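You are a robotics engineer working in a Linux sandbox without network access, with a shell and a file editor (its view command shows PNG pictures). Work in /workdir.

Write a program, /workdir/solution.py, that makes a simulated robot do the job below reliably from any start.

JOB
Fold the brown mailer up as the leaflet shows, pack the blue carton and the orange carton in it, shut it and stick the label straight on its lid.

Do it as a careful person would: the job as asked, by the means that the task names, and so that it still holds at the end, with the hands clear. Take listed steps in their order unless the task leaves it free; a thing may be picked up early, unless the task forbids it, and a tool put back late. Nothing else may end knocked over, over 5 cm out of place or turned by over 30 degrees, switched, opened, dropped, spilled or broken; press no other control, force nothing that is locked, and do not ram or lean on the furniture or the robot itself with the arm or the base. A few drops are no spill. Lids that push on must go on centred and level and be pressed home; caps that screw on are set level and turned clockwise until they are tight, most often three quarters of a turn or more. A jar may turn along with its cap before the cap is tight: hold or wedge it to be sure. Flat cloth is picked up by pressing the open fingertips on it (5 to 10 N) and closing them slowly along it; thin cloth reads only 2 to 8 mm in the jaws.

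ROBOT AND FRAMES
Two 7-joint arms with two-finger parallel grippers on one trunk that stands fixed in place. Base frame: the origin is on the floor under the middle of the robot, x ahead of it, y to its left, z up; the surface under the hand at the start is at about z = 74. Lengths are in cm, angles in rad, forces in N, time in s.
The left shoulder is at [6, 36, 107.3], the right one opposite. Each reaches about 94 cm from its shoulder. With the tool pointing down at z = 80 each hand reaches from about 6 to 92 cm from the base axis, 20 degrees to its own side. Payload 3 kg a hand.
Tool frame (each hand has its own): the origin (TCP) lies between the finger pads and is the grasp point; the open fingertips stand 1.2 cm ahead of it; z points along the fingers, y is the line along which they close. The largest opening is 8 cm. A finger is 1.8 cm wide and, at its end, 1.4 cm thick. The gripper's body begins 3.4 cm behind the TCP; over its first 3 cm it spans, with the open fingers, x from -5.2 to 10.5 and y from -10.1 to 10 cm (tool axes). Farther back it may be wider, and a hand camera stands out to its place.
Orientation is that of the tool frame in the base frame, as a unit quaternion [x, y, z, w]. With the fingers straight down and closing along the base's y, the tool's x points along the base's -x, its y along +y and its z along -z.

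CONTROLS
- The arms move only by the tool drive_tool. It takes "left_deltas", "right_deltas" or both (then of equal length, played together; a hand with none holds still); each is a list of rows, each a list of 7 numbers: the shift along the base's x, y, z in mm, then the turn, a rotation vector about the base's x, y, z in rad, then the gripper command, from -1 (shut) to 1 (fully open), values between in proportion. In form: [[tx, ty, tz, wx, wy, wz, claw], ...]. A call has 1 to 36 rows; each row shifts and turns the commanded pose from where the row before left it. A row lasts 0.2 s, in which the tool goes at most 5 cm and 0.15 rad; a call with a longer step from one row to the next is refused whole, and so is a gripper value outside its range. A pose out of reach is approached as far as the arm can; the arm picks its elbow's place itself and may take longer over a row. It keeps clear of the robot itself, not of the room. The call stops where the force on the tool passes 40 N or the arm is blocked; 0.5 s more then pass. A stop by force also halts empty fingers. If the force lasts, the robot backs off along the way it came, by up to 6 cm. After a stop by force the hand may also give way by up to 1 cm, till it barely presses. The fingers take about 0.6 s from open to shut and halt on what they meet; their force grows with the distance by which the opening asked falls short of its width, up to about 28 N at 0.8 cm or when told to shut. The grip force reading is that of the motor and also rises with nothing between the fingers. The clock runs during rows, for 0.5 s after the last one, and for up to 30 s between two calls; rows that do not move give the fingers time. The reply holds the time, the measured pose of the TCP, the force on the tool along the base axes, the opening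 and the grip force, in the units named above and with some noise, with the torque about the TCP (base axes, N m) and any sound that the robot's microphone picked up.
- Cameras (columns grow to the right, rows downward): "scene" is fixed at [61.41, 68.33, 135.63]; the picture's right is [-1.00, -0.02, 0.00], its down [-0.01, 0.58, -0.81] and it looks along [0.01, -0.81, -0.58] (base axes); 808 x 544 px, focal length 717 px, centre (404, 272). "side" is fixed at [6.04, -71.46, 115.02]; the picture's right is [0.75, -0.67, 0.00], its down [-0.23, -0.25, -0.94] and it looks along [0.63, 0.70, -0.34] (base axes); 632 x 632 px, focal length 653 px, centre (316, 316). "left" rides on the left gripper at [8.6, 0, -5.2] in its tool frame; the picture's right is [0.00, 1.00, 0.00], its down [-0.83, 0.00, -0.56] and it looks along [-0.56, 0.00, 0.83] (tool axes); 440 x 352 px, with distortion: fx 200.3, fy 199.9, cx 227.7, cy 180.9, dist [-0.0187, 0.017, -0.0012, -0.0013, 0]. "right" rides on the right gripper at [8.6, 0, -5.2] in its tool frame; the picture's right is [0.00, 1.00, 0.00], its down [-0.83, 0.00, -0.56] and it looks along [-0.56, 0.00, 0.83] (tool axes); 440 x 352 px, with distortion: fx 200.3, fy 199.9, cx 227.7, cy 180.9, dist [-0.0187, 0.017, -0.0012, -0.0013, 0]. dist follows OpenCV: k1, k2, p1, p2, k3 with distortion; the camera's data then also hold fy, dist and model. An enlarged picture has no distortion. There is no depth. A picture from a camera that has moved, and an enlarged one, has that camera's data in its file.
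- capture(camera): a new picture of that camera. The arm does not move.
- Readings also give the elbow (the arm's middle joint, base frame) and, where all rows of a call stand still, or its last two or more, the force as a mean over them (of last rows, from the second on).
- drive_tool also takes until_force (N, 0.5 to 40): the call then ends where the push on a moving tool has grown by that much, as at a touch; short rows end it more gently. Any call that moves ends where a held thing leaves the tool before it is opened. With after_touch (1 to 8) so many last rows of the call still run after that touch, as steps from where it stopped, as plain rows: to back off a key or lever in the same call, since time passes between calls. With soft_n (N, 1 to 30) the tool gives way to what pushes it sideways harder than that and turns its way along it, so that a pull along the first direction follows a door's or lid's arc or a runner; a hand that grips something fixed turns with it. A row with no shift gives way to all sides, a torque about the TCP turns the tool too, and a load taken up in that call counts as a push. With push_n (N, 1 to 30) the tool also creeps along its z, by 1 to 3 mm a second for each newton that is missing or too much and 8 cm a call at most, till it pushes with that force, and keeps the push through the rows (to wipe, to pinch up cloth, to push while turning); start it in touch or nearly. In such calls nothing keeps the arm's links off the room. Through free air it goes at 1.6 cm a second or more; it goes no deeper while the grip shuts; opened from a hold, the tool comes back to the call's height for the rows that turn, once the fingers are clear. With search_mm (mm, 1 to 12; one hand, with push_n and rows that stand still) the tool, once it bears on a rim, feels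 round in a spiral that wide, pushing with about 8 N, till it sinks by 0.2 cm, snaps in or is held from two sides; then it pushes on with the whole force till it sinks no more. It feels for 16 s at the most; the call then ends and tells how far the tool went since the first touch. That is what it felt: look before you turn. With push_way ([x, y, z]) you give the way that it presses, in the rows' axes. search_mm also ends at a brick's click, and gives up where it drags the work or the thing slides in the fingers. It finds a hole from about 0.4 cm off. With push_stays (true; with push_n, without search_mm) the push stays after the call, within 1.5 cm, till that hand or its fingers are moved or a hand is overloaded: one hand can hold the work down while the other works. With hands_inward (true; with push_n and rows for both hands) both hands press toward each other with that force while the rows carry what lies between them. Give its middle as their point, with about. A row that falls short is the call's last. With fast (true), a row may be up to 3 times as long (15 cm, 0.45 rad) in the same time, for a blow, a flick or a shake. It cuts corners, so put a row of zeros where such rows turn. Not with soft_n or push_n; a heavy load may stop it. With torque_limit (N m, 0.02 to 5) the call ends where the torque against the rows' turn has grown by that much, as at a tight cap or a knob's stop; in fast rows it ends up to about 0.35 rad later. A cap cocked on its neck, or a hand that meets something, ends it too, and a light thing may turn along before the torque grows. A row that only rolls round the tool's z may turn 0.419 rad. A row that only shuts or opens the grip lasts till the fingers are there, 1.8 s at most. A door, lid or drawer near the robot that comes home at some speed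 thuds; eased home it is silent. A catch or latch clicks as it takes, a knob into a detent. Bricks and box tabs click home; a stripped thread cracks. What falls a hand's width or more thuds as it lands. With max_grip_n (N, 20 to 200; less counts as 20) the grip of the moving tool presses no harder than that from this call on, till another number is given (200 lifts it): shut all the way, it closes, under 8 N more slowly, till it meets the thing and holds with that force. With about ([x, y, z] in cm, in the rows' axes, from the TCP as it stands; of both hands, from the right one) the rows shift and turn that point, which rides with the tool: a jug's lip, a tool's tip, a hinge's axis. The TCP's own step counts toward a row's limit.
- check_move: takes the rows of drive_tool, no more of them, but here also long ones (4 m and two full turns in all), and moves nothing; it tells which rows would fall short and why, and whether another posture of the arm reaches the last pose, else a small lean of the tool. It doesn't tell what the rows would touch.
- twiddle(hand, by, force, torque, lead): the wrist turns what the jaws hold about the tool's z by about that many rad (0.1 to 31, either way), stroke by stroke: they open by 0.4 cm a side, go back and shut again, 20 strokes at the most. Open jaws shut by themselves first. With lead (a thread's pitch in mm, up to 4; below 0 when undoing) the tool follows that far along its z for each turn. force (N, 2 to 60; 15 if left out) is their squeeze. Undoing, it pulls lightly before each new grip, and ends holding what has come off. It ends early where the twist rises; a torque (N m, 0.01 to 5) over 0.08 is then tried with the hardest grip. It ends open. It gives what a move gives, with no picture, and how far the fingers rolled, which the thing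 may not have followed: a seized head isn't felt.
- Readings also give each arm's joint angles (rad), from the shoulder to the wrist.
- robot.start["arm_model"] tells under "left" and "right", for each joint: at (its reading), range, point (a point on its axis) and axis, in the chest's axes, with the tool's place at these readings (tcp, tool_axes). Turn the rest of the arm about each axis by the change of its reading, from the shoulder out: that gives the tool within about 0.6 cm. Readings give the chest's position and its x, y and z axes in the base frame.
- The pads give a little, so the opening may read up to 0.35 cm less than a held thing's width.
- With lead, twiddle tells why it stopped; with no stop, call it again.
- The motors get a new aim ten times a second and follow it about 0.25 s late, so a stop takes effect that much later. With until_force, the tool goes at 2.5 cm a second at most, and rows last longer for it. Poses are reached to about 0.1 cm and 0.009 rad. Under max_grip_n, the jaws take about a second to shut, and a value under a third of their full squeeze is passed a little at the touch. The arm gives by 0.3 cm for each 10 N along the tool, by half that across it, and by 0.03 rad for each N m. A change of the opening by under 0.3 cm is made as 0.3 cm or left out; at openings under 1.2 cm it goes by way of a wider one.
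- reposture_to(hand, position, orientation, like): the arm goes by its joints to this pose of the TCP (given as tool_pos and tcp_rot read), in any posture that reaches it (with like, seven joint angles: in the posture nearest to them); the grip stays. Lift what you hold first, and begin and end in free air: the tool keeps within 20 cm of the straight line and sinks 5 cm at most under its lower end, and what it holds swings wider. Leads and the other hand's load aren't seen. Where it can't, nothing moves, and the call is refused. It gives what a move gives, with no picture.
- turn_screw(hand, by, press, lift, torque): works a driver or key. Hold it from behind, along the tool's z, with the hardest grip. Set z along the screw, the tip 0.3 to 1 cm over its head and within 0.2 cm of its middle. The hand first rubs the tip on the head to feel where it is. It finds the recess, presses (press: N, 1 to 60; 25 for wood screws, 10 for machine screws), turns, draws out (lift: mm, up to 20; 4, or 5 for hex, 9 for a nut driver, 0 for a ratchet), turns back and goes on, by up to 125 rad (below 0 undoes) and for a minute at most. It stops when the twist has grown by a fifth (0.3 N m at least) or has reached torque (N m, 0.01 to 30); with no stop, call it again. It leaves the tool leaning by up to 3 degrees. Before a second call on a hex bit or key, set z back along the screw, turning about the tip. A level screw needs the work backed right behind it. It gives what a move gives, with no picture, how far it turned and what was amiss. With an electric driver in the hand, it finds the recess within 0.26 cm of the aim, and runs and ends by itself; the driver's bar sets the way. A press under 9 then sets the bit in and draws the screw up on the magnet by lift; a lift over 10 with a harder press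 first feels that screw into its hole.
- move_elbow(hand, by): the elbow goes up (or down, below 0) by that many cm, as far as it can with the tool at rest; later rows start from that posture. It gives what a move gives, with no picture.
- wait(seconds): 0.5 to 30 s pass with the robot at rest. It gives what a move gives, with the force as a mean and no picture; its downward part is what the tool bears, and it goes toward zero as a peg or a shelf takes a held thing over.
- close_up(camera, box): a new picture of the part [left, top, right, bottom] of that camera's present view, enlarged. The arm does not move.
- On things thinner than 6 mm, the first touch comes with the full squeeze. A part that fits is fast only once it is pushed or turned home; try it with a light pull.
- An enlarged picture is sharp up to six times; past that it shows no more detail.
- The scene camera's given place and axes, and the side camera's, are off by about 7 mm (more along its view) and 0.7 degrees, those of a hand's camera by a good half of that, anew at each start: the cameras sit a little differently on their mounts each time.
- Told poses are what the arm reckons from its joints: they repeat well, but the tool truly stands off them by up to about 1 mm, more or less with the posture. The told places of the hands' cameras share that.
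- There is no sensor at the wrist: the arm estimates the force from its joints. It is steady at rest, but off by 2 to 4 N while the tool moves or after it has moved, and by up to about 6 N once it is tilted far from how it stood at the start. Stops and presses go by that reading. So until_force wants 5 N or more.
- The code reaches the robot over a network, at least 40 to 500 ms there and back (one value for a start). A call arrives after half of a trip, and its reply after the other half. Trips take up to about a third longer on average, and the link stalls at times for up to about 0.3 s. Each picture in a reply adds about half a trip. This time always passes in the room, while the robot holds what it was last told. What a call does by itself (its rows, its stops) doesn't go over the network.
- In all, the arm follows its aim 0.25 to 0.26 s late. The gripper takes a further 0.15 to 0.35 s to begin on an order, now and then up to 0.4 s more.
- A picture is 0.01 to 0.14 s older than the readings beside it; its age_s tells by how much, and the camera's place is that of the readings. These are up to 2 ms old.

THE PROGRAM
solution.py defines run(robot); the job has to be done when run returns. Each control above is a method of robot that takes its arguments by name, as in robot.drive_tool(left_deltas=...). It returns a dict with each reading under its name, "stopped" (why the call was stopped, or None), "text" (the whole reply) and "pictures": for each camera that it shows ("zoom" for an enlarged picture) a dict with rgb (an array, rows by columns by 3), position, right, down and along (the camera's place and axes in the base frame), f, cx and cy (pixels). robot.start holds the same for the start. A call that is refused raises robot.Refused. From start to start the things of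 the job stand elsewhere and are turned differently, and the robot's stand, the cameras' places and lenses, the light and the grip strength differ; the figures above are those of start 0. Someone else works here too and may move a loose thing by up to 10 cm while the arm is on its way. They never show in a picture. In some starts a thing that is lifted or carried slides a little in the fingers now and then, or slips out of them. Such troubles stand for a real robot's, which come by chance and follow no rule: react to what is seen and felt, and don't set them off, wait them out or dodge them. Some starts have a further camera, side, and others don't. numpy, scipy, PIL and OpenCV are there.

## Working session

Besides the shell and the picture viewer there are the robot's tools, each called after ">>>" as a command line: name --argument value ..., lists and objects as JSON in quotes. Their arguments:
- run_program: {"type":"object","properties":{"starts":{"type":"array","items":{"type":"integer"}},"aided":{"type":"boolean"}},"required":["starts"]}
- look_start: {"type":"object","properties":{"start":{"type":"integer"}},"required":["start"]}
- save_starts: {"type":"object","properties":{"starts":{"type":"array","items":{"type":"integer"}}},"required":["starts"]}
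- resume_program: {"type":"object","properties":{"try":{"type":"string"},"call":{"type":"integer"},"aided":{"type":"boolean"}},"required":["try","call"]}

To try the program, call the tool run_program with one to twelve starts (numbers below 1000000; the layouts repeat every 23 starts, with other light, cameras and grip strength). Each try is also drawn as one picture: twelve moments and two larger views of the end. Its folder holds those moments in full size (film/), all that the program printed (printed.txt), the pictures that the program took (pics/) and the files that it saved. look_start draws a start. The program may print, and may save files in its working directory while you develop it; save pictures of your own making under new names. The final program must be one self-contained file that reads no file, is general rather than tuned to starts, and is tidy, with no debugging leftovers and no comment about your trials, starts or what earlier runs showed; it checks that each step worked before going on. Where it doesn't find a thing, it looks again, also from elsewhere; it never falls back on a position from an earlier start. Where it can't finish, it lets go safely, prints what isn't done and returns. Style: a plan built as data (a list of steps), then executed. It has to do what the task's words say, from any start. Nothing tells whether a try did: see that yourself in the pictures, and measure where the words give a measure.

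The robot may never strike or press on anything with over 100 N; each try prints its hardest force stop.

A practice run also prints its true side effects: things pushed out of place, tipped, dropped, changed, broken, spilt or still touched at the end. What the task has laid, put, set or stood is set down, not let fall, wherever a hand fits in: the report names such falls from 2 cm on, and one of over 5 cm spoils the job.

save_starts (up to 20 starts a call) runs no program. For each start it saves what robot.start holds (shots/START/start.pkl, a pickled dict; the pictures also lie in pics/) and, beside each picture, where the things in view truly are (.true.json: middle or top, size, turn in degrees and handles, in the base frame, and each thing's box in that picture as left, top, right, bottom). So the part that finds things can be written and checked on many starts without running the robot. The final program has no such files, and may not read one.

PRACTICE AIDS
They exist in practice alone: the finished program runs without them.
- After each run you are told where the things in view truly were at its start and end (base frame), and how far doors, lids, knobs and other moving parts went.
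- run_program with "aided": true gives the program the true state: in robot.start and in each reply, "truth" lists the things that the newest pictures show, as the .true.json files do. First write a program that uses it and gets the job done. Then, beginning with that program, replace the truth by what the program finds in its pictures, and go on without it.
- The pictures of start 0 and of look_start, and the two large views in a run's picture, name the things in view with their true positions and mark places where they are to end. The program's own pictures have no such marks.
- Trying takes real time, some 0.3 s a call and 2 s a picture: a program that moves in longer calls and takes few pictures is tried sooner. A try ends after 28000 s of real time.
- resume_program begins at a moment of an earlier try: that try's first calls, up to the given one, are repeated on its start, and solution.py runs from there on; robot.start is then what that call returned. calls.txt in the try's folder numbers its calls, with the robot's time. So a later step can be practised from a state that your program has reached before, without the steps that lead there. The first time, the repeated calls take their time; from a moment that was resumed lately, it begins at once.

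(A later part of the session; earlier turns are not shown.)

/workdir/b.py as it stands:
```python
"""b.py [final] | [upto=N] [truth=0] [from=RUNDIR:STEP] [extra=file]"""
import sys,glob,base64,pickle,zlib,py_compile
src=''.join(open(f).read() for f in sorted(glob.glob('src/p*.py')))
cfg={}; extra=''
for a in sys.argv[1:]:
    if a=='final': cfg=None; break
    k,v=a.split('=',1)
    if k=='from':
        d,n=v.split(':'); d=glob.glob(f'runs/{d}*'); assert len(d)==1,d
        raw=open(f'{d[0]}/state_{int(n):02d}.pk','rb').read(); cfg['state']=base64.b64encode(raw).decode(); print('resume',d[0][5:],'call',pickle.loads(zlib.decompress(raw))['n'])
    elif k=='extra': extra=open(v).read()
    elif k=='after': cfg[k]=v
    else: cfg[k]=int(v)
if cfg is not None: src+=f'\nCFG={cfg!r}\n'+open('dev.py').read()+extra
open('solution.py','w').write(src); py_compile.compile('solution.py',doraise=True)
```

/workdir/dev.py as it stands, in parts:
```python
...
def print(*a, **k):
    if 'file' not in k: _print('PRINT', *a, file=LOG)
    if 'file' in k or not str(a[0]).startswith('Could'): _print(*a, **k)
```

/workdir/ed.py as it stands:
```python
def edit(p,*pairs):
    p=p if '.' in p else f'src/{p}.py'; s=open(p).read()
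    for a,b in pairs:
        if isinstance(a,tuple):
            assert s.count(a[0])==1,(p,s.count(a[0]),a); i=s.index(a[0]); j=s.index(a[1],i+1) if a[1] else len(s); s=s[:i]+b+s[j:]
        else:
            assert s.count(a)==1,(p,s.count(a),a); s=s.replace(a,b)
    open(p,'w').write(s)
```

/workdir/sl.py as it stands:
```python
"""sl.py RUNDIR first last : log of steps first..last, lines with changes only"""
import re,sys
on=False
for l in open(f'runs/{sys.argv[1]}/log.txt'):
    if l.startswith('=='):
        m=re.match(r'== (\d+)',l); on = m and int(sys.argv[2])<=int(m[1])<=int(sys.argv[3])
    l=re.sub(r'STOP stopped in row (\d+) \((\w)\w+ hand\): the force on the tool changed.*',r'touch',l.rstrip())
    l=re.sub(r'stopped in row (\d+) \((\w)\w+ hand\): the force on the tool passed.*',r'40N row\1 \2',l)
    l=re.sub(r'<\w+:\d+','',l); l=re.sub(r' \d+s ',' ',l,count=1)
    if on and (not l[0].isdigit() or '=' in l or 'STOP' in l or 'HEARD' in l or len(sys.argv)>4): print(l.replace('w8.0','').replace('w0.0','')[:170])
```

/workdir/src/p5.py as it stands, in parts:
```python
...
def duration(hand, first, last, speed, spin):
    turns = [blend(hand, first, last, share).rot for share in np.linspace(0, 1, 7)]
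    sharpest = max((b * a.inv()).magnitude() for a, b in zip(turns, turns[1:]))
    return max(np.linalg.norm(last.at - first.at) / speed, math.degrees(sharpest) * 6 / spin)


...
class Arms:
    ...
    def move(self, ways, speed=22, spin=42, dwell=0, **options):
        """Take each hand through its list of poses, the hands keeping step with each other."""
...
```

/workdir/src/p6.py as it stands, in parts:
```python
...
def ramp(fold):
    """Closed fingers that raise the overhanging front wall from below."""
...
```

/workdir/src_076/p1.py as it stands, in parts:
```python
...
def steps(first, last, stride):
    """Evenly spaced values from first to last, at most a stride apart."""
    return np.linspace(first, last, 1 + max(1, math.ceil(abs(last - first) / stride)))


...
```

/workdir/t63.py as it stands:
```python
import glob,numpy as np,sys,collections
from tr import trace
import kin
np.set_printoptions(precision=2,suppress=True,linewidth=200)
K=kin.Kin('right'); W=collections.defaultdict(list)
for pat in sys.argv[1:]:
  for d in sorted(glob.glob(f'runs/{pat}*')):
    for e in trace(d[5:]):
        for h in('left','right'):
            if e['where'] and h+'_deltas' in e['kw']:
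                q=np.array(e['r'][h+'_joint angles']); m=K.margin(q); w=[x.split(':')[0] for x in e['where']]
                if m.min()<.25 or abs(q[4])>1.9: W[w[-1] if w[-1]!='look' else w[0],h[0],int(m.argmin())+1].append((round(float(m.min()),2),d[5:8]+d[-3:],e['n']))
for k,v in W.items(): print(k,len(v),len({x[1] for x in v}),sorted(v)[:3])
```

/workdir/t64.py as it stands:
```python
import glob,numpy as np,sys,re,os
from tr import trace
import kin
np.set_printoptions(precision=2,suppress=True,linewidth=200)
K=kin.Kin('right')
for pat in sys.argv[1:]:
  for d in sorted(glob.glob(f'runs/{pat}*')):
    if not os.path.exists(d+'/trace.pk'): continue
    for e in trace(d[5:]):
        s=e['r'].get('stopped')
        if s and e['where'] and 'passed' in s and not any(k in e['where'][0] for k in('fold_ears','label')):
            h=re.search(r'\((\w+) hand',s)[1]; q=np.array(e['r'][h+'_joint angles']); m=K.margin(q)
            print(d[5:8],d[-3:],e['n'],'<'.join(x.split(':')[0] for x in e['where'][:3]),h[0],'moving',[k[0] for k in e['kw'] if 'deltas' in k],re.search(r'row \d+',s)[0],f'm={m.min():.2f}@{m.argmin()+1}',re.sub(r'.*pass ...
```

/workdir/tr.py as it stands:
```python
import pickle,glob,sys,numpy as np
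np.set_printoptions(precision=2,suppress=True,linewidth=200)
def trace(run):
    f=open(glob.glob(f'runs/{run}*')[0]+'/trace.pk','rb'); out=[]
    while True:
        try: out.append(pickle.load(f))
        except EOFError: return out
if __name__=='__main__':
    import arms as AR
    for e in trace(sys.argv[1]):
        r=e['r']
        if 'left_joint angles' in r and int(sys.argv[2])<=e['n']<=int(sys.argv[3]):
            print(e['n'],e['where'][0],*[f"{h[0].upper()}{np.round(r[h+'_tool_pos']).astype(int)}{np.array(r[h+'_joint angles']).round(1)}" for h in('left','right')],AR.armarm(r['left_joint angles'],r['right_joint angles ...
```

>>> run_program --starts '[297,284,280,281]' --aided true

```text
start 297: the program ran to its end; ended at 762 s after 337 calls; force stops 1, the hardest at 40 N; side effects: none; picture: runs/087_start297/film.png
truly, at the start (base frame, cm): brown mailer middle [63.8, -27.7, 74.1], turned -18.0 degrees; blue carton middle [66.2, -44.7, 75.1], turned 90.0 degrees; brown mailer inside top [63.9, -27.3, 74.3], turned -18.0 degrees; orange carton middle [78.2, -45.1, 75.1], turned -164.0 degrees; label middle [71.6, 23.8, 81.5], turned -76.0 degrees; brown mailer tuck flap middle [71.1, -5.4, 74.1], turned to -0.0 degrees (shut 90.0, open 0.0); brown mailer left lid wing middle [59.6, -9.4, 74.1], turned to 0.0 degrees (shut 90.0, open 0.0); brown mailer lid middle [68.7, -12.5, 74.1], turned to -0.0 degrees (shut 90.0, open 0.0); brown mailer left front ear middle [51.0, -31.8, 74.1], turned to -0.0 degrees (shut 90.0, open 0.0); brown mailer front wall middle [61.3, -35.3, 74.1], turned to 0.0 degrees (shut 90.0, open 0.0); brown mailer right lid wing middle [77.9, -15.4, 74.1], turned to 0.0 degrees (shut 90.0, open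 0.0); brown mailer left back ear middle [55.9, -16.8, 74.1], turned to 0.0 degrees (shut 90.0, open 0.0); brown mailer back wall middle [66.3, -20.0, 74.1], turned to -0.0 degrees (shut 90.0, open 0.0); label feeder middle [76.1, 24.8, 77.7], turned -76.0 degrees; brown mailer left outer wall middle [52.9, -24.1, 74.1], turned to -0.0 degrees (shut 90.0, open 0.0); brown mailer left wall top middle [50.0, -23.2, 74.1], turned to -0.0 degrees (shut 90.0, open 0.0)
truly, at the end (base frame, cm): brown mailer middle [56.6, -4.9, 74.1], turned -90.0 degrees; blue carton middle [56.9, -0.4, 75.4], turned 89.0 degrees; orange carton middle [56.7, -7.3, 75.4], turned 89.0 degrees; label middle [56.6, -8.0, 79.4], turned -90.0 degrees; brown mailer left wall top middle [56.7, 3.6, 79.5], turned to 89.8 degrees (shut 90.0, open 0.0); label feeder middle [76.1, 24.8, 77.7], turned -76.0 degrees; brown mailer right wall top middle [56.6, -13.5, 79.5], turned to 90.3 degrees (shut 90.0, open 0.0); brown mailer left back ear middle [59.7, 3.6, 76.6], turned to 89.5 degrees (shut 90.0, open 0.0); brown mailer left outer wall middle [56.7, 3.9, 76.8], turned to 89.5 degrees (shut 90.0, open 0.0); brown mailer right back ear middle [59.6, -13.5, 76.6], turned to 89.5 degrees (shut 90.0, open 0.0); brown mailer right outer wall middle [56.6, -13.8, 76.8], turned to 89.5 degrees (shut 90.0, open 0.0); brown mailer left lid wing middle [56.7, 2.8, 77.3], turned to 88.8 degrees (shut 90.0, open 0.0); brown mailer left inner wall middle [56.7, 3.2, 76.9], turned to 89.5 degrees (shut 90.0, open 0.0); brown mailer right lid wing middle [56.6, -12.7, 77.3], turned to 88.8 degrees (shut 90.0, open 0.0); brown mailer right inner wall middle [56.6, -13.1, 76.8], turned to 88.9 degrees (shut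 90.0, open 0.0); brown mailer left front ear middle [53.6, 3.6, 76.7], turned to 89.5 degrees (shut 90.0, open 0.0)
truly, parts that move: brown mailer tuck flap turns from 90 (shut) to 0 (open) degrees: -0 at the start, -0 to 102.8 on the way, 88 at the end; brown mailer left lid wing turns from 90 (shut) to 0 (open) degrees: 0 at the start, 0 to 151.7 on the way, 88.8 at the end; brown mailer lid turns from 90 (shut) to 0 (open) degrees: -0 at the start, -19.9 to 91.5 on the way, 91.5 at the end; brown mailer left front ear turns from 90 (shut) to 0 (open) degrees: -0 at the start, -41.6 to 149.5 on the way, 89.5 at the end; brown mailer front wall turns from 90 (shut) to 0 (open) degrees: 0 at the start, 0 to 150.5 on the way, 89.3 at the end; brown mailer right lid wing turns from 90 (shut) to 0 (open) degrees: 0 at the start, -10.1 to 151.9 on the way, 88.8 at the end; brown mailer left back ear turns from 90 (shut) to 0 (open) degrees: 0 at the start, -43.5 to 150.7 on the way, 89.5 at the end; brown mailer back wall turns from 90 (shut) to 0 (open) degrees: -0 at the start, -0.2 to 152.2 on the way, 91 at the end
END

start 284: the program ran to its end; ended at 662 s after 310 calls; force stops 0; side effects: none; picture: runs/087_start284/film.png
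truly, at the start (base frame, cm): brown mailer middle [67.8, -12.3, 74.1], turned -3.0 degrees; blue carton middle [68.2, -36.1, 75.1], turned -136.0 degrees; brown mailer inside top [67.8, -11.9, 74.3], turned -3.0 degrees; orange carton middle [57.6, -34.2, 75.1], turned 10.0 degrees; label middle [72.6, 34.2, 81.5], turned -109.0 degrees; brown mailer left lid wing middle [58.9, 4.1, 74.1], turned to 0.0 degrees (shut 90.0, open 0.0); brown mailer tuck flap middle [68.9, 11.1, 74.1], turned to -0.0 degrees (shut 90.0, open 0.0); brown mailer lid middle [68.5, 3.6, 74.1], turned to -0.0 degrees (shut 90.0, open 0.0); brown mailer left back ear middle [57.3, -3.9, 74.1], turned to 0.0 degrees (shut 90.0, open 0.0); brown mailer back wall middle [68.2, -4.3, 74.1], turned to -0.0 degrees (shut 90.0, open 0.0); brown mailer left wall top middle [53.3, -11.7, 74.1], turned to -0.0 degrees (shut 90.0, open 0.0); brown mailer left inner wall middle [50.4, -11.5, 74.1], turned to -0.0 degrees (shut 90.0, open 0.0); brown mailer left outer wall middle [56.3, -11.8, 74.1], turned to -0.0 degrees (shut 90.0, open 0.0); brown mailer right lid wing middle [78.1, 3.2, 74.1], turned to 0.0 degrees (shut 90.0, open 0.0); label feeder middle [76.9, 32.7, 77.7], turned -109.0 degrees; brown mailer left front ear middle [56.6, -19.7, 74.1], turned to -0.0 degrees (shut 90.0, open 0.0)
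truly, at the end (base frame, cm): brown mailer middle [56.5, 2.5, 74.1], turned -88.0 degrees; blue carton middle [56.7, 6.7, 75.4], turned 91.0 degrees; brown mailer inside top [56.9, 2.6, 74.3], turned -88.0 degrees; orange carton middle [56.6, 0.3, 75.4], turned -88.0 degrees; label middle [56.0, -0.6, 79.4], turned -88.0 degrees; brown mailer right wall top middle [56.8, -6.0, 79.5], turned to 89.0 degrees (shut 90.0, open 0.0); label feeder middle [76.9, 32.7, 77.7], turned -109.0 degrees; brown mailer left wall top middle [56.2, 11.1, 79.5], turned to 89.7 degrees (shut 90.0, open 0.0); brown mailer right back ear middle [59.8, -5.9, 76.6], turned to 89.5 degrees (shut 90.0, open 0.0); brown mailer right outer wall middle [56.9, -6.3, 76.8], turned to 89.5 degrees (shut 90.0, open 0.0); brown mailer left back ear middle [59.2, 11.2, 76.6], turned to 89.5 degrees (shut 90.0, open 0.0); brown mailer right lid wing middle [56.9, -5.2, 77.3], turned to 88.8 degrees (shut 90.0, open 0.0); brown mailer left outer wall middle [56.2, 11.4, 76.8], turned to 89.5 degrees (shut 90.0, open 0.0); brown mailer right inner wall middle [56.8, -5.6, 76.9], turned to 90.2 degrees (shut 90.0, open 0.0); brown mailer left lid wing middle [56.3, 10.3, 77.3], turned to 88.8 degrees (shut 90.0, open 0.0); brown mailer left inner wall middle [56.3, 10.7, 76.9], turned to 89.5 degrees (shut 90.0, open 0.0)
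truly, parts that move: brown mailer left lid wing turns from 90 (shut) to 0 (open) degrees: 0 at the start, 0 to 150 on the way, 88.8 at the end; brown mailer tuck flap turns from 90 (shut) to 0 (open) degrees: -0 at the start, -0.1 to 102.9 on the way, 88 at the end; brown mailer lid turns from 90 (shut) to 0 (open) degrees: -0 at the start, -20.5 to 91.5 on the way, 91.5 at the end; brown mailer left back ear turns from 90 (shut) to 0 (open) degrees: 0 at the start, -42.5 to 149.9 on the way, 89.5 at the end; brown mailer back wall turns from 90 (shut) to 0 (open) degrees: -0 at the start, -0.3 to 152 on the way, 91 at the end; brown mailer left wall top turns from 90 (shut) to 0 (open) degrees: -0 at the start, -0.7 to 98.3 on the way, 89.7 at the end; brown mailer left inner wall turns from 90 (shut) to 0 (open) degrees: -0 at the start, -0.1 to 99 on the way, 89.5 at the end; brown mailer left outer wall turns from 90 (shut) to 0 (open) degrees: -0 at the start, -0 to 90.5 on the way, 89.5 at the end
END

start 280: the program ran to its end; ended at 772 s after 351 calls; force stops 0; side effects: none; picture: runs/087_start280/film.png
truly, at the start (base frame, cm): brown mailer middle [63.9, -4.0, 74.1], turned 173.0 degrees; blue carton middle [71.9, -36.9, 75.1], turned -72.0 degrees; brown mailer inside top [63.8, -4.4, 74.3], turned 173.0 degrees; orange carton middle [55.6, -39.4, 75.1], turned -176.0 degrees; label middle [74.3, 19.5, 81.5], turned -61.0 degrees; brown mailer right lid wing middle [52.4, -18.8, 74.1], turned to 0.0 degrees (shut 90.0, open 0.0); brown mailer tuck flap middle [61.0, -27.3, 74.1], turned to -0.0 degrees (shut 90.0, open 0.0); brown mailer lid middle [61.9, -19.9, 74.1], turned to -0.0 degrees (shut 90.0, open 0.0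); brown mailer right back ear middle [52.1, -10.6, 74.1], turned to 0.0 degrees (shut 90.0, open 0.0); brown mailer front wall middle [64.8, 3.9, 74.1], turned to 0.0 degrees (shut 90.0, open 0.0); label feeder middle [78.3, 21.7, 77.7], turned -61.0 degrees; brown mailer right front ear middle [54.1, 5.1, 74.1], turned to -0.0 degrees (shut 90.0, open 0.0); brown mailer left front ear middle [75.6, 2.5, 74.1], turned to -0.0 degrees (shut 90.0, open 0.0); brown mailer back wall middle [62.9, -12.0, 74.1], turned to -0.0 degrees (shut 90.0, open 0.0); brown mailer left lid wing middle [71.4, -21.1, 74.1], turned to 0.0 degrees (shut 90.0, open 0.0); brown mailer right outer wall middle [52.4, -2.6, 74.1], turned to -0.0 degrees (shut 90.0, open 0.0)
truly, at the end (base frame, cm): brown mailer middle [56.5, -5.0, 74.1], turned -91.0 degrees; blue carton middle [57.0, -0.9, 75.4], turned -91.0 degrees; brown mailer inside top [56.9, -5.0, 74.3], turned -91.0 degrees; orange carton middle [56.9, -7.5, 75.4], turned -90.0 degrees; label middle [56.5, -8.1, 79.4], turned -90.0 degrees; brown mailer left wall top middle [56.6, 3.5, 79.5], turned to 89.8 degrees (shut 90.0, open 0.0); brown mailer right wall top middle [56.4, -13.5, 79.5], turned to 90.4 degrees (shut 90.0, open 0.0); label feeder middle [78.3, 21.7, 77.7], turned -61.0 degrees; brown mailer left back ear middle [59.6, 3.5, 76.6], turned to 89.5 degrees (shut 90.0, open 0.0); brown mailer right back ear middle [59.4, -13.5, 76.6], turned to 89.5 degrees (shut 90.0, open 0.0); brown mailer left outer wall middle [56.6, 3.9, 76.8], turned to 89.5 degrees (shut 90.0, open 0.0); brown mailer right outer wall middle [56.4, -13.8, 76.8], turned to 89.5 degrees (shut 90.0, open 0.0); brown mailer left lid wing middle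 [56.6, 2.7, 77.3], turned to 88.8 degrees (shut 90.0, open 0.0); brown mailer left inner wall middle [56.6, 3.1, 76.9], turned to 89.4 degrees (shut 90.0, open 0.0); brown mailer right lid wing middle [56.4, -12.7, 77.3], turned to 88.8 degrees (shut 90.0, open 0.0); brown mailer right inner wall middle [56.4, -13.1, 76.8], turned to 88.8 degrees (shut 90.0, open 0.0)
truly, parts that move: brown mailer right lid wing turns from 90 (shut) to 0 (open) degrees: 0 at the start, -11 to 151.8 on the way, 88.8 at the end; brown mailer tuck flap turns from 90 (shut) to 0 (open) degrees: -0 at the start, -0 to 102.7 on the way, 88 at the end; brown mailer lid turns from 90 (shut) to 0 (open) degrees: -0 at the start, -21 to 91.5 on the way, 91.5 at the end; brown mailer right back ear turns from 90 (shut) to 0 (open) degrees: 0 at the start, -50.7 to 149.5 on the way, 89.5 at the end; brown mailer front wall turns from 90 (shut) to 0 (open) degrees: 0 at the start, 0 to 147 on the way, 89.4 at the end; brown mailer right front ear turns from 90 (shut) to 0 (open) degrees: -0 at the start, -29.2 to 148.9 on the way, 89.5 at the end; brown mailer left front ear turns from 90 (shut) to 0 (open) degrees: -0 at the start, -29.2 to 148.8 on the way, 89.5 at the end; brown mailer back wall turns from 90 (shut) to 0 (open) degrees: -0 at the start, -0.8 to 154 on the way, 91 at the end
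END

start 281: the program ran to its end; ended at 785 s after 350 calls; force stops 0; side effects: none; picture: runs/087_start281/film.png
truly, at the start (base frame, cm): brown mailer middle [61.5, -18.7, 74.1], turned -90.0 degrees; blue carton middle [87.7, -40.8, 75.1], turned -156.0 degrees; brown mailer inside top [61.9, -18.7, 74.3], turned -90.0 degrees; orange carton middle [70.3, -44.8, 75.1], turned -93.0 degrees; label middle [59.9, 14.6, 81.5], turned -105.0 degrees; label feeder middle [64.3, 13.4, 77.7], turned -105.0 degrees; brown mailer left inner wall middle [61.3, -1.3, 74.1], turned to 0.0 degrees (shut 90.0, open 0.0); brown mailer left wall top middle [61.4, -4.2, 74.1], turned to 0.0 degrees (shut 90.0, open 0.0); brown mailer left outer wall middle [61.4, -7.2, 74.1], turned to -0.0 degrees (shut 90.0, open 0.0); brown mailer left back ear middle [69.3, -7.8, 74.1], turned to 0.0 degrees (shut 90.0, open 0.0); brown mailer left front ear middle [53.5, -7.9, 74.1], turned to -0.0 degrees (shut 90.0, open 0.0); brown mailer left lid wing middle [77.4, -9.0, 74.1], turned to 0.0 degrees (shut 90.0, open 0.0); brown mailer right front ear middle [53.6, -29.6, 74.1], turned to -0.0 degrees (shut 90.0, open 0.0); brown mailer back wall middle [69.5, -18.6, 74.1], turned to -0.0 degrees (shut 90.0, open 0.0); brown mailer front wall middle [53.4, -18.7, 74.1], turned to 0.0 degrees (shut 90.0, open 0.0); brown mailer right inner wall middle [61.6, -36.1, 74.1], turned to 0.0 degrees (shut 90.0, open 0.0)
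truly, at the end (base frame, cm): brown mailer middle [56.8, -4.7, 74.1], turned -90.0 degrees; blue carton middle [56.8, -0.2, 75.4], turned 89.0 degrees; brown mailer inside top [57.2, -4.7, 74.3], turned -90.0 degrees; orange carton middle [56.8, -7.0, 75.4], turned -90.0 degrees; label middle [57.0, -7.4, 79.4], turned -90.0 degrees; label feeder middle [64.3, 13.4, 77.7], turned -105.0 degrees; brown mailer left wall top middle [56.8, 3.9, 79.5], turned to 89.9 degrees (shut 90.0, open 0.0); brown mailer right wall top middle [56.9, -13.2, 79.5], turned to 90.2 degrees (shut 90.0, open 0.0); brown mailer left back ear middle [59.8, 3.9, 76.6], turned to 89.5 degrees (shut 90.0, open 0.0); brown mailer right back ear middle [59.9, -13.2, 76.6], turned to 89.5 degrees (shut 90.0, open 0.0); brown mailer left outer wall middle [56.8, 4.2, 76.8], turned to 89.5 degrees (shut 90.0, open 0.0); brown mailer right outer wall middle [56.9, -13.5, 76.8], turned to 89.5 degrees (shut 90.0, open 0.0); brown mailer left lid wing middle [56.8, 3.1, 77.3], turned to 88.8 degrees (shut 90.0, open 0.0); brown mailer right lid wing middle [56.9, -12.4, 77.3], turned to 88.8 degrees (shut 90.0, open 0.0); brown mailer left inner wall middle [56.8, 3.5, 76.9], turned to 89.3 degrees (shut 90.0, open 0.0); brown mailer right inner wall middle [56.9, -12.8, 76.8], turned to 89.0 degrees (shut 90.0, open 0.0)
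truly, parts that move: brown mailer left inner wall turns from 90 (shut) to 0 (open) degrees: 0 at the start, 0 to 99 on the way, 89.3 at the end; brown mailer left wall top turns from 90 (shut) to 0 (open) degrees: 0 at the start, -0.6 to 98.6 on the way, 89.9 at the end; brown mailer left outer wall turns from 90 (shut) to 0 (open) degrees: -0 at the start, -0.3 to 90.6 on the way, 89.5 at the end; brown mailer left back ear turns from 90 (shut) to 0 (open) degrees: 0 at the start, -48.8 to 150.3 on the way, 89.5 at the end; brown mailer left front ear turns from 90 (shut) to 0 (open) degrees: -0 at the start, -37.3 to 147.8 on the way, 89.5 at the end; brown mailer left lid wing turns from 90 (shut) to 0 (open) degrees: 0 at the start, 0 to 150.9 on the way, 88.8 at the end; brown mailer right front ear turns from 90 (shut) to 0 (open) degrees: -0 at the start, -37.3 to 147.8 on the way, 89.5 at the end; brown mailer back wall turns from 90 (shut) to 0 (open) degrees: -0 at the start, -0 to 153.5 on the way, 91 at the end
END
```

```bash
cd /workdir; grep -h PRINT runs/087*/log.txt | cut -c1-140; python3 t63.py 087 | head; python3 t64.py 087 | cut -c1-80; for s in 297 284 280 281; do python3 sl.py 087_start$s 8 9 | grep -E "LOOK|be=1|fe=1" | cut -c1-120; done; python3 tr.py 087_start297 100 140 | grep -E "sweep|fold_ears" | cut -c1-150 | awk 'NR%3==0'
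```

```text
PRINT END
PRINT END
PRINT END
PRINT Could not fold the front wall up this time: stopped in row 15 (right hand): the force on the tool passed its limit at 40 N (the readin
PRINT END
('park', 'r', 7) 5 1 [(0.07, '087281', 17), (0.08, '087281', 20), (0.08, '087281', 21)]
('stick_label', 'l', 6) 4 1 [(0.09, '087281', 325), (0.16, '087281', 326), (0.19, '087281', 328)]
('fold_front', 'r', 7) 2 1 [(0.01, '087284', 42), (0.21, '087284', 47)]
('stick_label', 'l', 7) 1 1 [(0.02, '087284', 285)]
('fold_front', 'l', 7) 6 1 [(0.08, '087297', 54), (0.11, '087297', 53), (0.14, '087297', 52)]
087 297 35 fold_front r moving ['l'] row 15 m=0.86@7  its limit at 40 N (the rea
114 sweep_back_ear:1487 L[-5,1,17] R[-2,-1,0] bw=79 Rbe=149 M=(56.9,-8.1,0.1,-90)
118 sweep_front_ear:1495 L[-4,0,16] R[-1,-1,0] fw=87 Rfe=148 M=(57.1,-8.1,0.2,-90)
LOOK err [ 0.11 -0.14  0.5 ] Rfe=86 Rbe=87
133 sweep_back_ear:1487 L[-2,0,-2] R[-6,1,16] Lbe=151
137 sweep_front_ear:1495 L[0,1,0] R[-5,1,16] fw=87 Lfe=150 M=(57.3,-8.1,0.2,-90)
LOOK err [0.03 0.01 0.16] Lfe=87 Lbe=88
98 sweep_back_ear:1487 L[-4,2,16] R[2,-2,1] bw=79 Rbe=152
102 sweep_front_ear:1495 L[-2,5,17]w7.9 R[2,-2,2] fw=80 Lt=-1 Li=1 Rfe=156 Ri=1 M=(57.0,2.7,0.2,-86)
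LOOK err [ 0.02  0.16 -0.39] Rfe=91(-4) Rbe=88
118 sweep_back_ear:1487 L[-2,1,0] R[-3,-2,17] Lbe=150
122 sweep_front_ear:1495 L[0,2,1] R[-1,-1,16] fw=83 Lfe=149 M=(57.2,2.7,0.2,-87)
LOOK err [0.01 0.07 0.15] Lfe=87(-5) Lbe=88(-10)
126 sweep_back_ear:1487 L[-7,1,16] R[-3,-2,0]w7.9 bw=81 l=0 Rbe=150
130 sweep_front_ear:1495 L[-5,0,15] R[-1,-2,2] Rfe=149 Rt=1 M=(57.3,-7.9,0.2,-89)
LOOK err [-0.05 -0.06 -0.43] Rfe=87 Rbe=87(-6)
148 sweep_back_ear:1487 L[-3,-2,-1]w7.9 R[-5,-1,16] bw=80 l=-1 Lbe=152
152 sweep_front_ear:1495 L[0,1,0] R[-4,0,16] fw=85 Lfe=149 M=(57.4,-7.9,0.2,-90)
LOOK err [0.01 0.13 0.22] Lfe=87 Lbe=89 Rfe=87(-9) Rbe=87(-9)
125 sweep_back_ear:1487 L[-7,4,15] R[-3,-3,1] bw=80 l=0 Rbe=151 M=(58.6,-24.0,0.1,-90)
129 sweep_front_ear:1495 L[-5,2,16] R[-1,-3,1] fw=86 Lfe=-15 Rfe=148 M=(58.8,-24.1,0.2,-89)
LOOK err [ 0.03  0.09 -0.18] Rfe=86 Rbe=88
148 sweep_back_ear:1487 L[-3,-2,0] R[-4,-1,15] bw=79 Lbe=150
152 sweep_front_ear:1495 L[-1,1,-2] R[-4,0,15] fw=86 Lfe=148 M=(59.0,-24.1,0.1,-90)
LOOK err [-0.    0.08  0.46] Lfe=86(-5) Lbe=88
112 sweep_back_ear:1485 L[57  9 76][ 0.1  0.7  0.4  2.1  0.6  0.3 -1.8] R[ 61 -23  85][ 0.8  0.5 -0.6  2.2  1.3  0.8 -2.2] (23.4, 'bulge', 'bulge')
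115 sweep_back_ear:1487 L[57  9 76][ 0.1  0.7  0.4  2.1  0.6  0.3 -1.8] R[ 59 -10  78][ 0.8  0.6 -0.2  2.1  1.2  0.1 -0.7] (0.4, 'bulge', 'bulge')
118 sweep_front_ear:1495 L[57  9 76][ 0.1  0.7  0.4  2.1  0.6  0.3 -1.8] R[ 55 -15  78][ 0.7  0.5 -0.2  2.3  1.1  0.4 -0.5] (8.1, 'bulge', 'bulge')
121 fold_ears:1477 L[57  9 78][ 0.1  0.6  0.4  2.2  0.6  0.3 -1.8] R[ 54 -20  86][ 0.7  0.3 -0.4  2.4  0.9  0.5 -0.4] (15.0, 'bulge', 'bulge')
131 sweep_back_ear:1485 L[62  6 85][ 1.   0.6 -0.5  2.   1.4  0.7 -1.9] R[ 57 -25  76][ 0.4  0.6 -0.2  2.2  1.1  0.6 -2.4] (19.4, 'bulge', 'bulge')
134 sweep_back_ear:1487 L[59 -6 78][ 1.3  0.9 -0.6  1.8  1.1  0.4 -0.3] R[ 57 -25  76][ 0.4  0.6 -0.2  2.2  1.1  0.6 -2.4] (6.3, 'bulge', 'bulge')
137 sweep_front_ear:1495 L[55 -1 78][ 1.3  0.8 -0.6  2.   1.3  0.6 -0.3] R[ 57 -25  76][ 0.4  0.6 -0.2  2.2  1.1  0.6 -2.4] (9.1, 'bulge', 'bulge')
140 fold_ears:1477 L[54  3 86][ 1.3  0.5 -0.8  2.2  1.1  0.6 -0.2] R[ 57 -25  78][ 0.4  0.5 -0.2  2.2  1.1  0.6 -2.3] (13.1, 'bulge', 'bulge')
```

View /workdir/runs/087_start281/film.png

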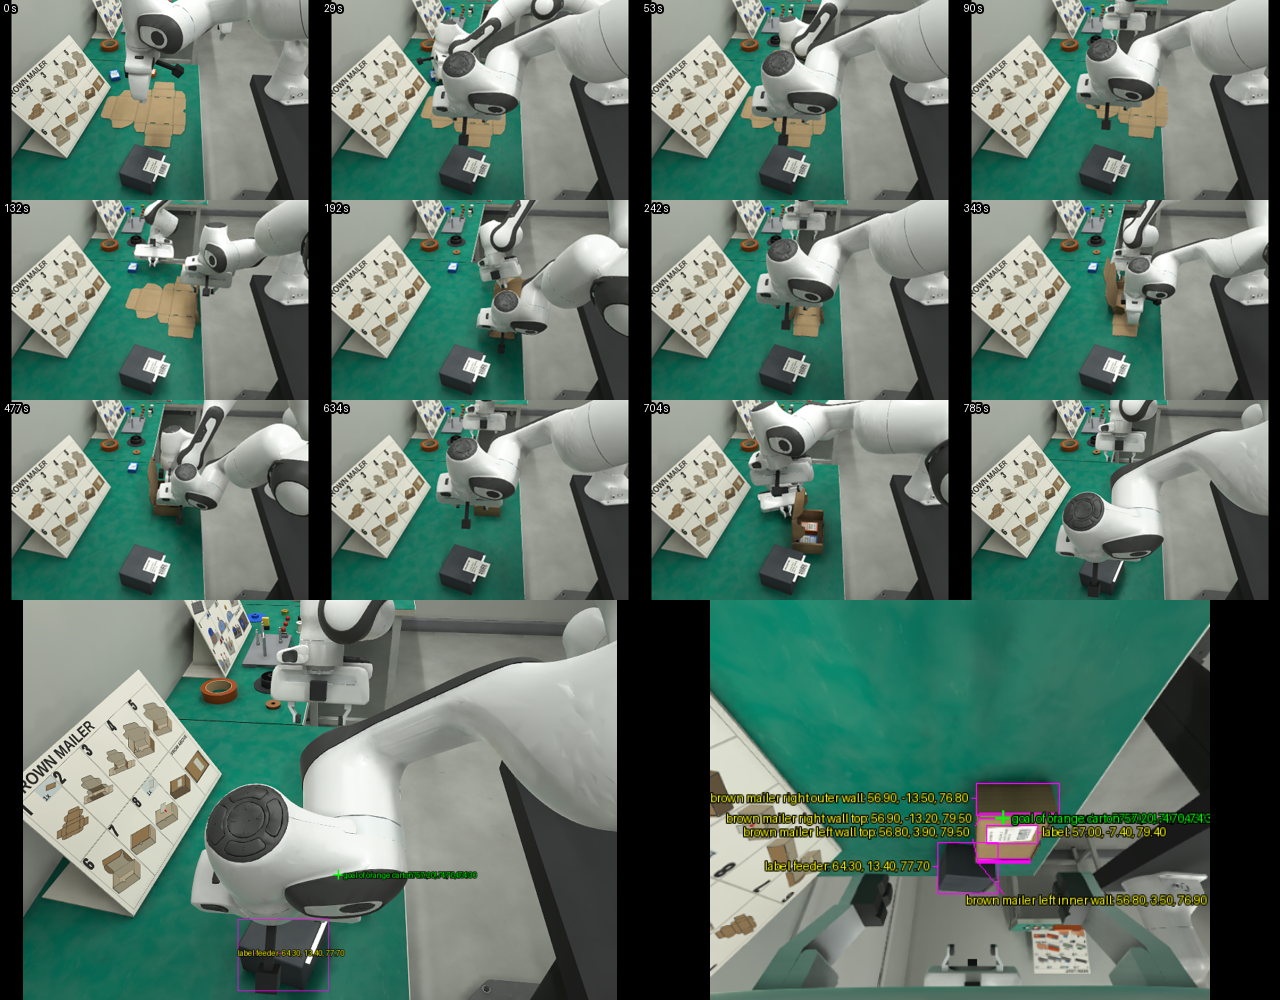

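```bash
cd /workdir && python3 sl.py 087_start297 4 4 all | cut -c1-200; python3 tr.py 087_start297 29 56 | cut -c1-170; python3 t64.py 08 | grep fold_front | cut -c1-70;  python3 t64.py 07 | grep fold_front | cut -c1-70
```

```text
== 4 fold the front wall up (call 28)
29 fold_front:1414 L[-2,0,-3] R[-3,-3,1]
31 land:1164 R[-2,-1,1]
32 land:1165 R[-2,0,0] M=(55.5,-7.7,0.1,-90) touch
33 land:1166 R[-10,-4,21]
34 fold_front:1417 L[-2,-1,-1] R[-10,-4,21]
35 fold_front:1419 L[-4,1,4] fw=130 M=(55.8,-7.6,0.1,-91) STOP 40N row15 r
PRINT Could not fold the front wall up this time: 40N row15 r
38 let_go:1144 R[-10,-4,20] fw=129
39 let_go:1154 L[-3,1,4] R[-10,-4,20]
40 let_go:1155 L[0,1,0] R[-9,-4,20] fw=72
41 let_go:1154 R[-10,-4,20]
42 let_go:1155 R[-3,0,-1] M=(55.8,-7.6,0.2,-91)
43 go_home:1130 L[0,-3,0] R[-2,-1,-1]
44 go_home:1138 L[0,-1,-1]
LOOK err [ 0.04 -0.04 -0.23] fw=72
47 fold_front:1414 L[-3,1,-1] R[-2,-2,-1]
49 land:1164 R[-3,-1,-1]
50 land:1165 R[-3,-2,1] M=(55.8,-7.6,0.1,-91) touch
51 land:1166 R[-11,-6,20]
52 fold_front:1417 L[-3,0,-1] R[-12,-6,22]
53 fold_front:1419 L[-11,1,2] R[-10,-3,19] fw=137 Lfe=-4 Rfe=-4 M=(55.9,-7.6,0.1,-92)
54 fold_front:1420 L[-1,1,23] R[-10,-3,20] fw=150 Lfe=-42 Rfe=-42 M=(56.0,-7.6,0.1,-92)
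55 fold_front:1422 L[-4,-1,2] R[-9,-3,18] fw=141 Lfe=-19 Rfe=-19
56 fold_front:1423 L[-1,1,0] R[-10,-4,20] fw=88
57 fold_front:1424 R[-2,1,-1] M=(56.0,-7.6,0.2,-92)
58 go_home:1130 L[0,-1,0] R[-4,1,-2]
LOOK err [-0.01 -0.02  0.44] fw=88 Lfe=-19 Rfe=-19
29 fold_front:1414 L[39 -5 82][ 1.3  0.4 -0.5  2.4 -1.   0.2  1.9] R[57 -9 81][ 0.3  0.7  0.1  1.8  0.1  1.1 -2.8] (13.6, 'fore', 'bulge')
31 land:1164 L[39 -5 82][ 1.3  0.4 -0.5  2.4 -1.   0.2  1.9] R[57 -9 76][ 0.3  0.8  0.1  1.7  0.1  1.1 -2.8] (12.2, 'wrist', 'bulge')
32 land:1165 L[39 -5 82][ 1.3  0.4 -0.5  2.4 -1.   0.2  1.9] R[57 -9 76][ 0.3  0.8  0.1  1.7  0.1  1.1 -2.8] (11.9, 'wrist', 'bulge')
33 land:1166 L[39 -5 82][ 1.3  0.4 -0.5  2.4 -1.   0.2  1.9] R[57 -9 76][ 0.3  0.8  0.1  1.7  0.1  1.1 -2.8] (12.0, 'wrist', 'bulge')
34 fold_front:1417 L[45 -5 72][ 1.4  0.8 -0.5  2.2 -0.6 -0.   1.7] R[57 -9 76][ 0.3  0.8  0.1  1.7  0.1  1.1 -2.8] (11.7, 'flange', 'bulge')
35 fold_front:1419 L[52 -5 78][ 1.5  0.8 -0.8  2.1 -0.7 -0.   1.7] R[57 -9 76][ 0.3  0.8  0.1  1.7  0.1  1.1 -2.8] (5.4, 'wrist', 'bulge')
38 let_go:1144 L[52 -5 78][ 1.5  0.8 -0.8  2.1 -0.7 -0.   1.7] R[57 -9 76][ 0.3  0.8  0.1  1.7  0.1  1.1 -2.8] (5.3, 'wrist', 'bulge')
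39 let_go:1154 L[52 -5 78][ 1.5  0.8 -0.8  2.1 -0.7 -0.   1.7] R[57 -9 76][ 0.3  0.8  0.1  1.7  0.1  1.1 -2.8] (5.3, 'wrist', 'bulge')
40 let_go:1155 L[47 -5 85][ 1.7  0.6 -0.9  2.3 -0.7  0.1  1.7] R[57 -9 76][ 0.3  0.8  0.1  1.7  0.1  1.1 -2.8] (5.7, 'wrist', 'bulge')
41 let_go:1154 L[47 -5 84][ 1.7  0.6 -0.9  2.3 -0.7  0.1  1.7] R[57 -9 76][ 0.3  0.8  0.1  1.7  0.1  1.1 -2.8] (5.6, 'wrist', 'bulge')
42 let_go:1155 L[47 -5 84][ 1.7  0.6 -0.9  2.3 -0.7  0.1  1.7] R[60 -9 82][ 0.3  0.7  0.1  1.6  0.1  1.2 -2.8] (11.6, 'flange', 'bulge')
43 go_home:1130 L[63 16 94][-0.2  0.3  0.5  2.1  0.3  0.7 -1.5] R[ 63 -32  94][ 0.1  0.3 -0.1  2.1  0.5  0.9 -1.9] (35.1, 'bulge', 'bulge')
44 go_home:1138 L[63 16 94][-0.   0.3  0.3  2.1  0.4  0.7 -1.6] R[ 63 -32  94][ 0.1  0.3 -0.1  2.1  0.5  0.9 -1.9] (34.7, 'bulge', 'bulge')
47 fold_front:1414 L[41 -4 88][ 0.4  0.3  0.5  2.4 -1.2  0.5  1.9] R[57 -9 81][ 0.3  0.7  0.1  1.7  0.1  1.1 -2.8] (9.7, 'wrist', 'bulge')
49 land:1164 L[41 -4 88][ 0.4  0.3  0.5  2.4 -1.2  0.5  1.9] R[57 -9 76][ 0.3  0.8  0.1  1.7  0.1  1.1 -2.8] (8.3, 'wrist', 'bulge')
50 land:1165 L[41 -4 88][ 0.4  0.3  0.5  2.4 -1.2  0.5  1.9] R[57 -9 76][ 0.3  0.8  0.1  1.7  0.1  1.  -2.8] (8.1, 'wrist', 'bulge')
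51 land:1166 L[41 -4 88][ 0.4  0.3  0.5  2.4 -1.2  0.5  1.9] R[57 -9 76][ 0.3  0.8  0.1  1.7  0.1  1.1 -2.8] (8.0, 'wrist', 'bulge')
52 fold_front:1417 L[47 -4 78][ 1.1  0.6 -0.3  2.2 -1.2  0.2  1.9] R[57 -9 76][ 0.3  0.8  0.1  1.7  0.1  1.1 -2.8] (6.6, 'wrist', 'bulge')
53 fold_front:1419 L[52 -5 78][ 1.3  0.8 -0.7  2.1 -1.1  0.   2. ] R[57 -9 76][ 0.3  0.8  0.1  1.7  0.1  1.  -2.8] (4.0, 'wrist', 'bulge')
54 fold_front:1420 L[53 -5 77][ 1.3  0.8 -0.7  2.  -1.1 -0.   2. ] R[57 -9 76][ 0.3  0.8  0.1  1.7  0.1  1.  -2.8] (4.0, 'wrist', 'bulge')
55 fold_front:1422 L[53 -5 78][ 1.3  0.8 -0.7  2.1 -1.  -0.   1.9] R[57 -9 76][ 0.3  0.8  0.1  1.7  0.1  1.  -2.8] (4.2, 'wrist', 'bulge')
56 fold_front:1423 L[45 -4 84][ 1.5  0.5 -0.7  2.3 -0.9  0.1  1.7] R[57 -9 76][ 0.3  0.8  0.1  1.7  0.1  1.  -2.8] (6.7, 'wrist', 'bulge')
083 249 76 fold_front r moving ['l'] row 15 m=0.75@4  its limit at 40 
087 297 35 fold_front r moving ['l'] row 15 m=0.86@7  its limit at 40 
074 133 135 fold_front l moving ['r'] row 15 m=0.75@2  its limit at 40
075 147 122 fold_front r moving ['l'] row 15 m=0.61@7  its limit at 40
077 188 63 fold_front r moving ['l'] row 6 m=0.93@4  its limit at 40 N
077 195 74 fold_front r moving ['l'] row 15 m=0.96@2  its limit at 40 
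```

```bash
cd /workdir && python3 - <<'E'
from ed import edit
edit('p8',("self.move(hand, [ramp(angle) for angle in steps(fold, 140, 10)], speed=8)","self.move(hand, [*map(ramp, steps(fold, 140, 10))], speed=4)"))
E
python3 -c "
from dry import *
P=[ramp(a) for a in steps(0,140,10)]
print([round(duration('right',a,b,4,42)/.2,1) for a,b in zip(P,P[1:])],[round(duration('right',a,b,8,42)/.2,1) for a,b in zip(P,P[1:])])"; python3 b.py scene=0
```

```text
[np.float64(1.3), np.float64(1.3), np.float64(1.3), np.float64(1.2), np.float64(1.2), np.float64(1.2), np.float64(0.9), np.float64(0.9), np.float64(0.9), np.float64(0.9), np.float64(0.9), np.float64(0.9), np.float64(1.0), np.float64(1.1)] [np.float64(0.6), np.float64(0.6), np.float64(0.6), np.float64(0.6), np.float64(0.6), np.float64(0.6), np.float64(0.4), np.float64(0.4), np.float64(0.4), np.float64(0.4), np.float64(0.5), np.float64(0.5), np.float64(0.5), np.float64(0.6)]
```

```bash
cd /workdir && python3 - <<'E'
from ed import edit
edit('p8',("steps(fold, 140, 10))], speed=4)","steps(fold, 140, 10))], speed=3)"))
E
python3 b.py scene=0 && grep -c "steps(fold, 140, 10))\], speed=3" solution.py
```

```text
1
```

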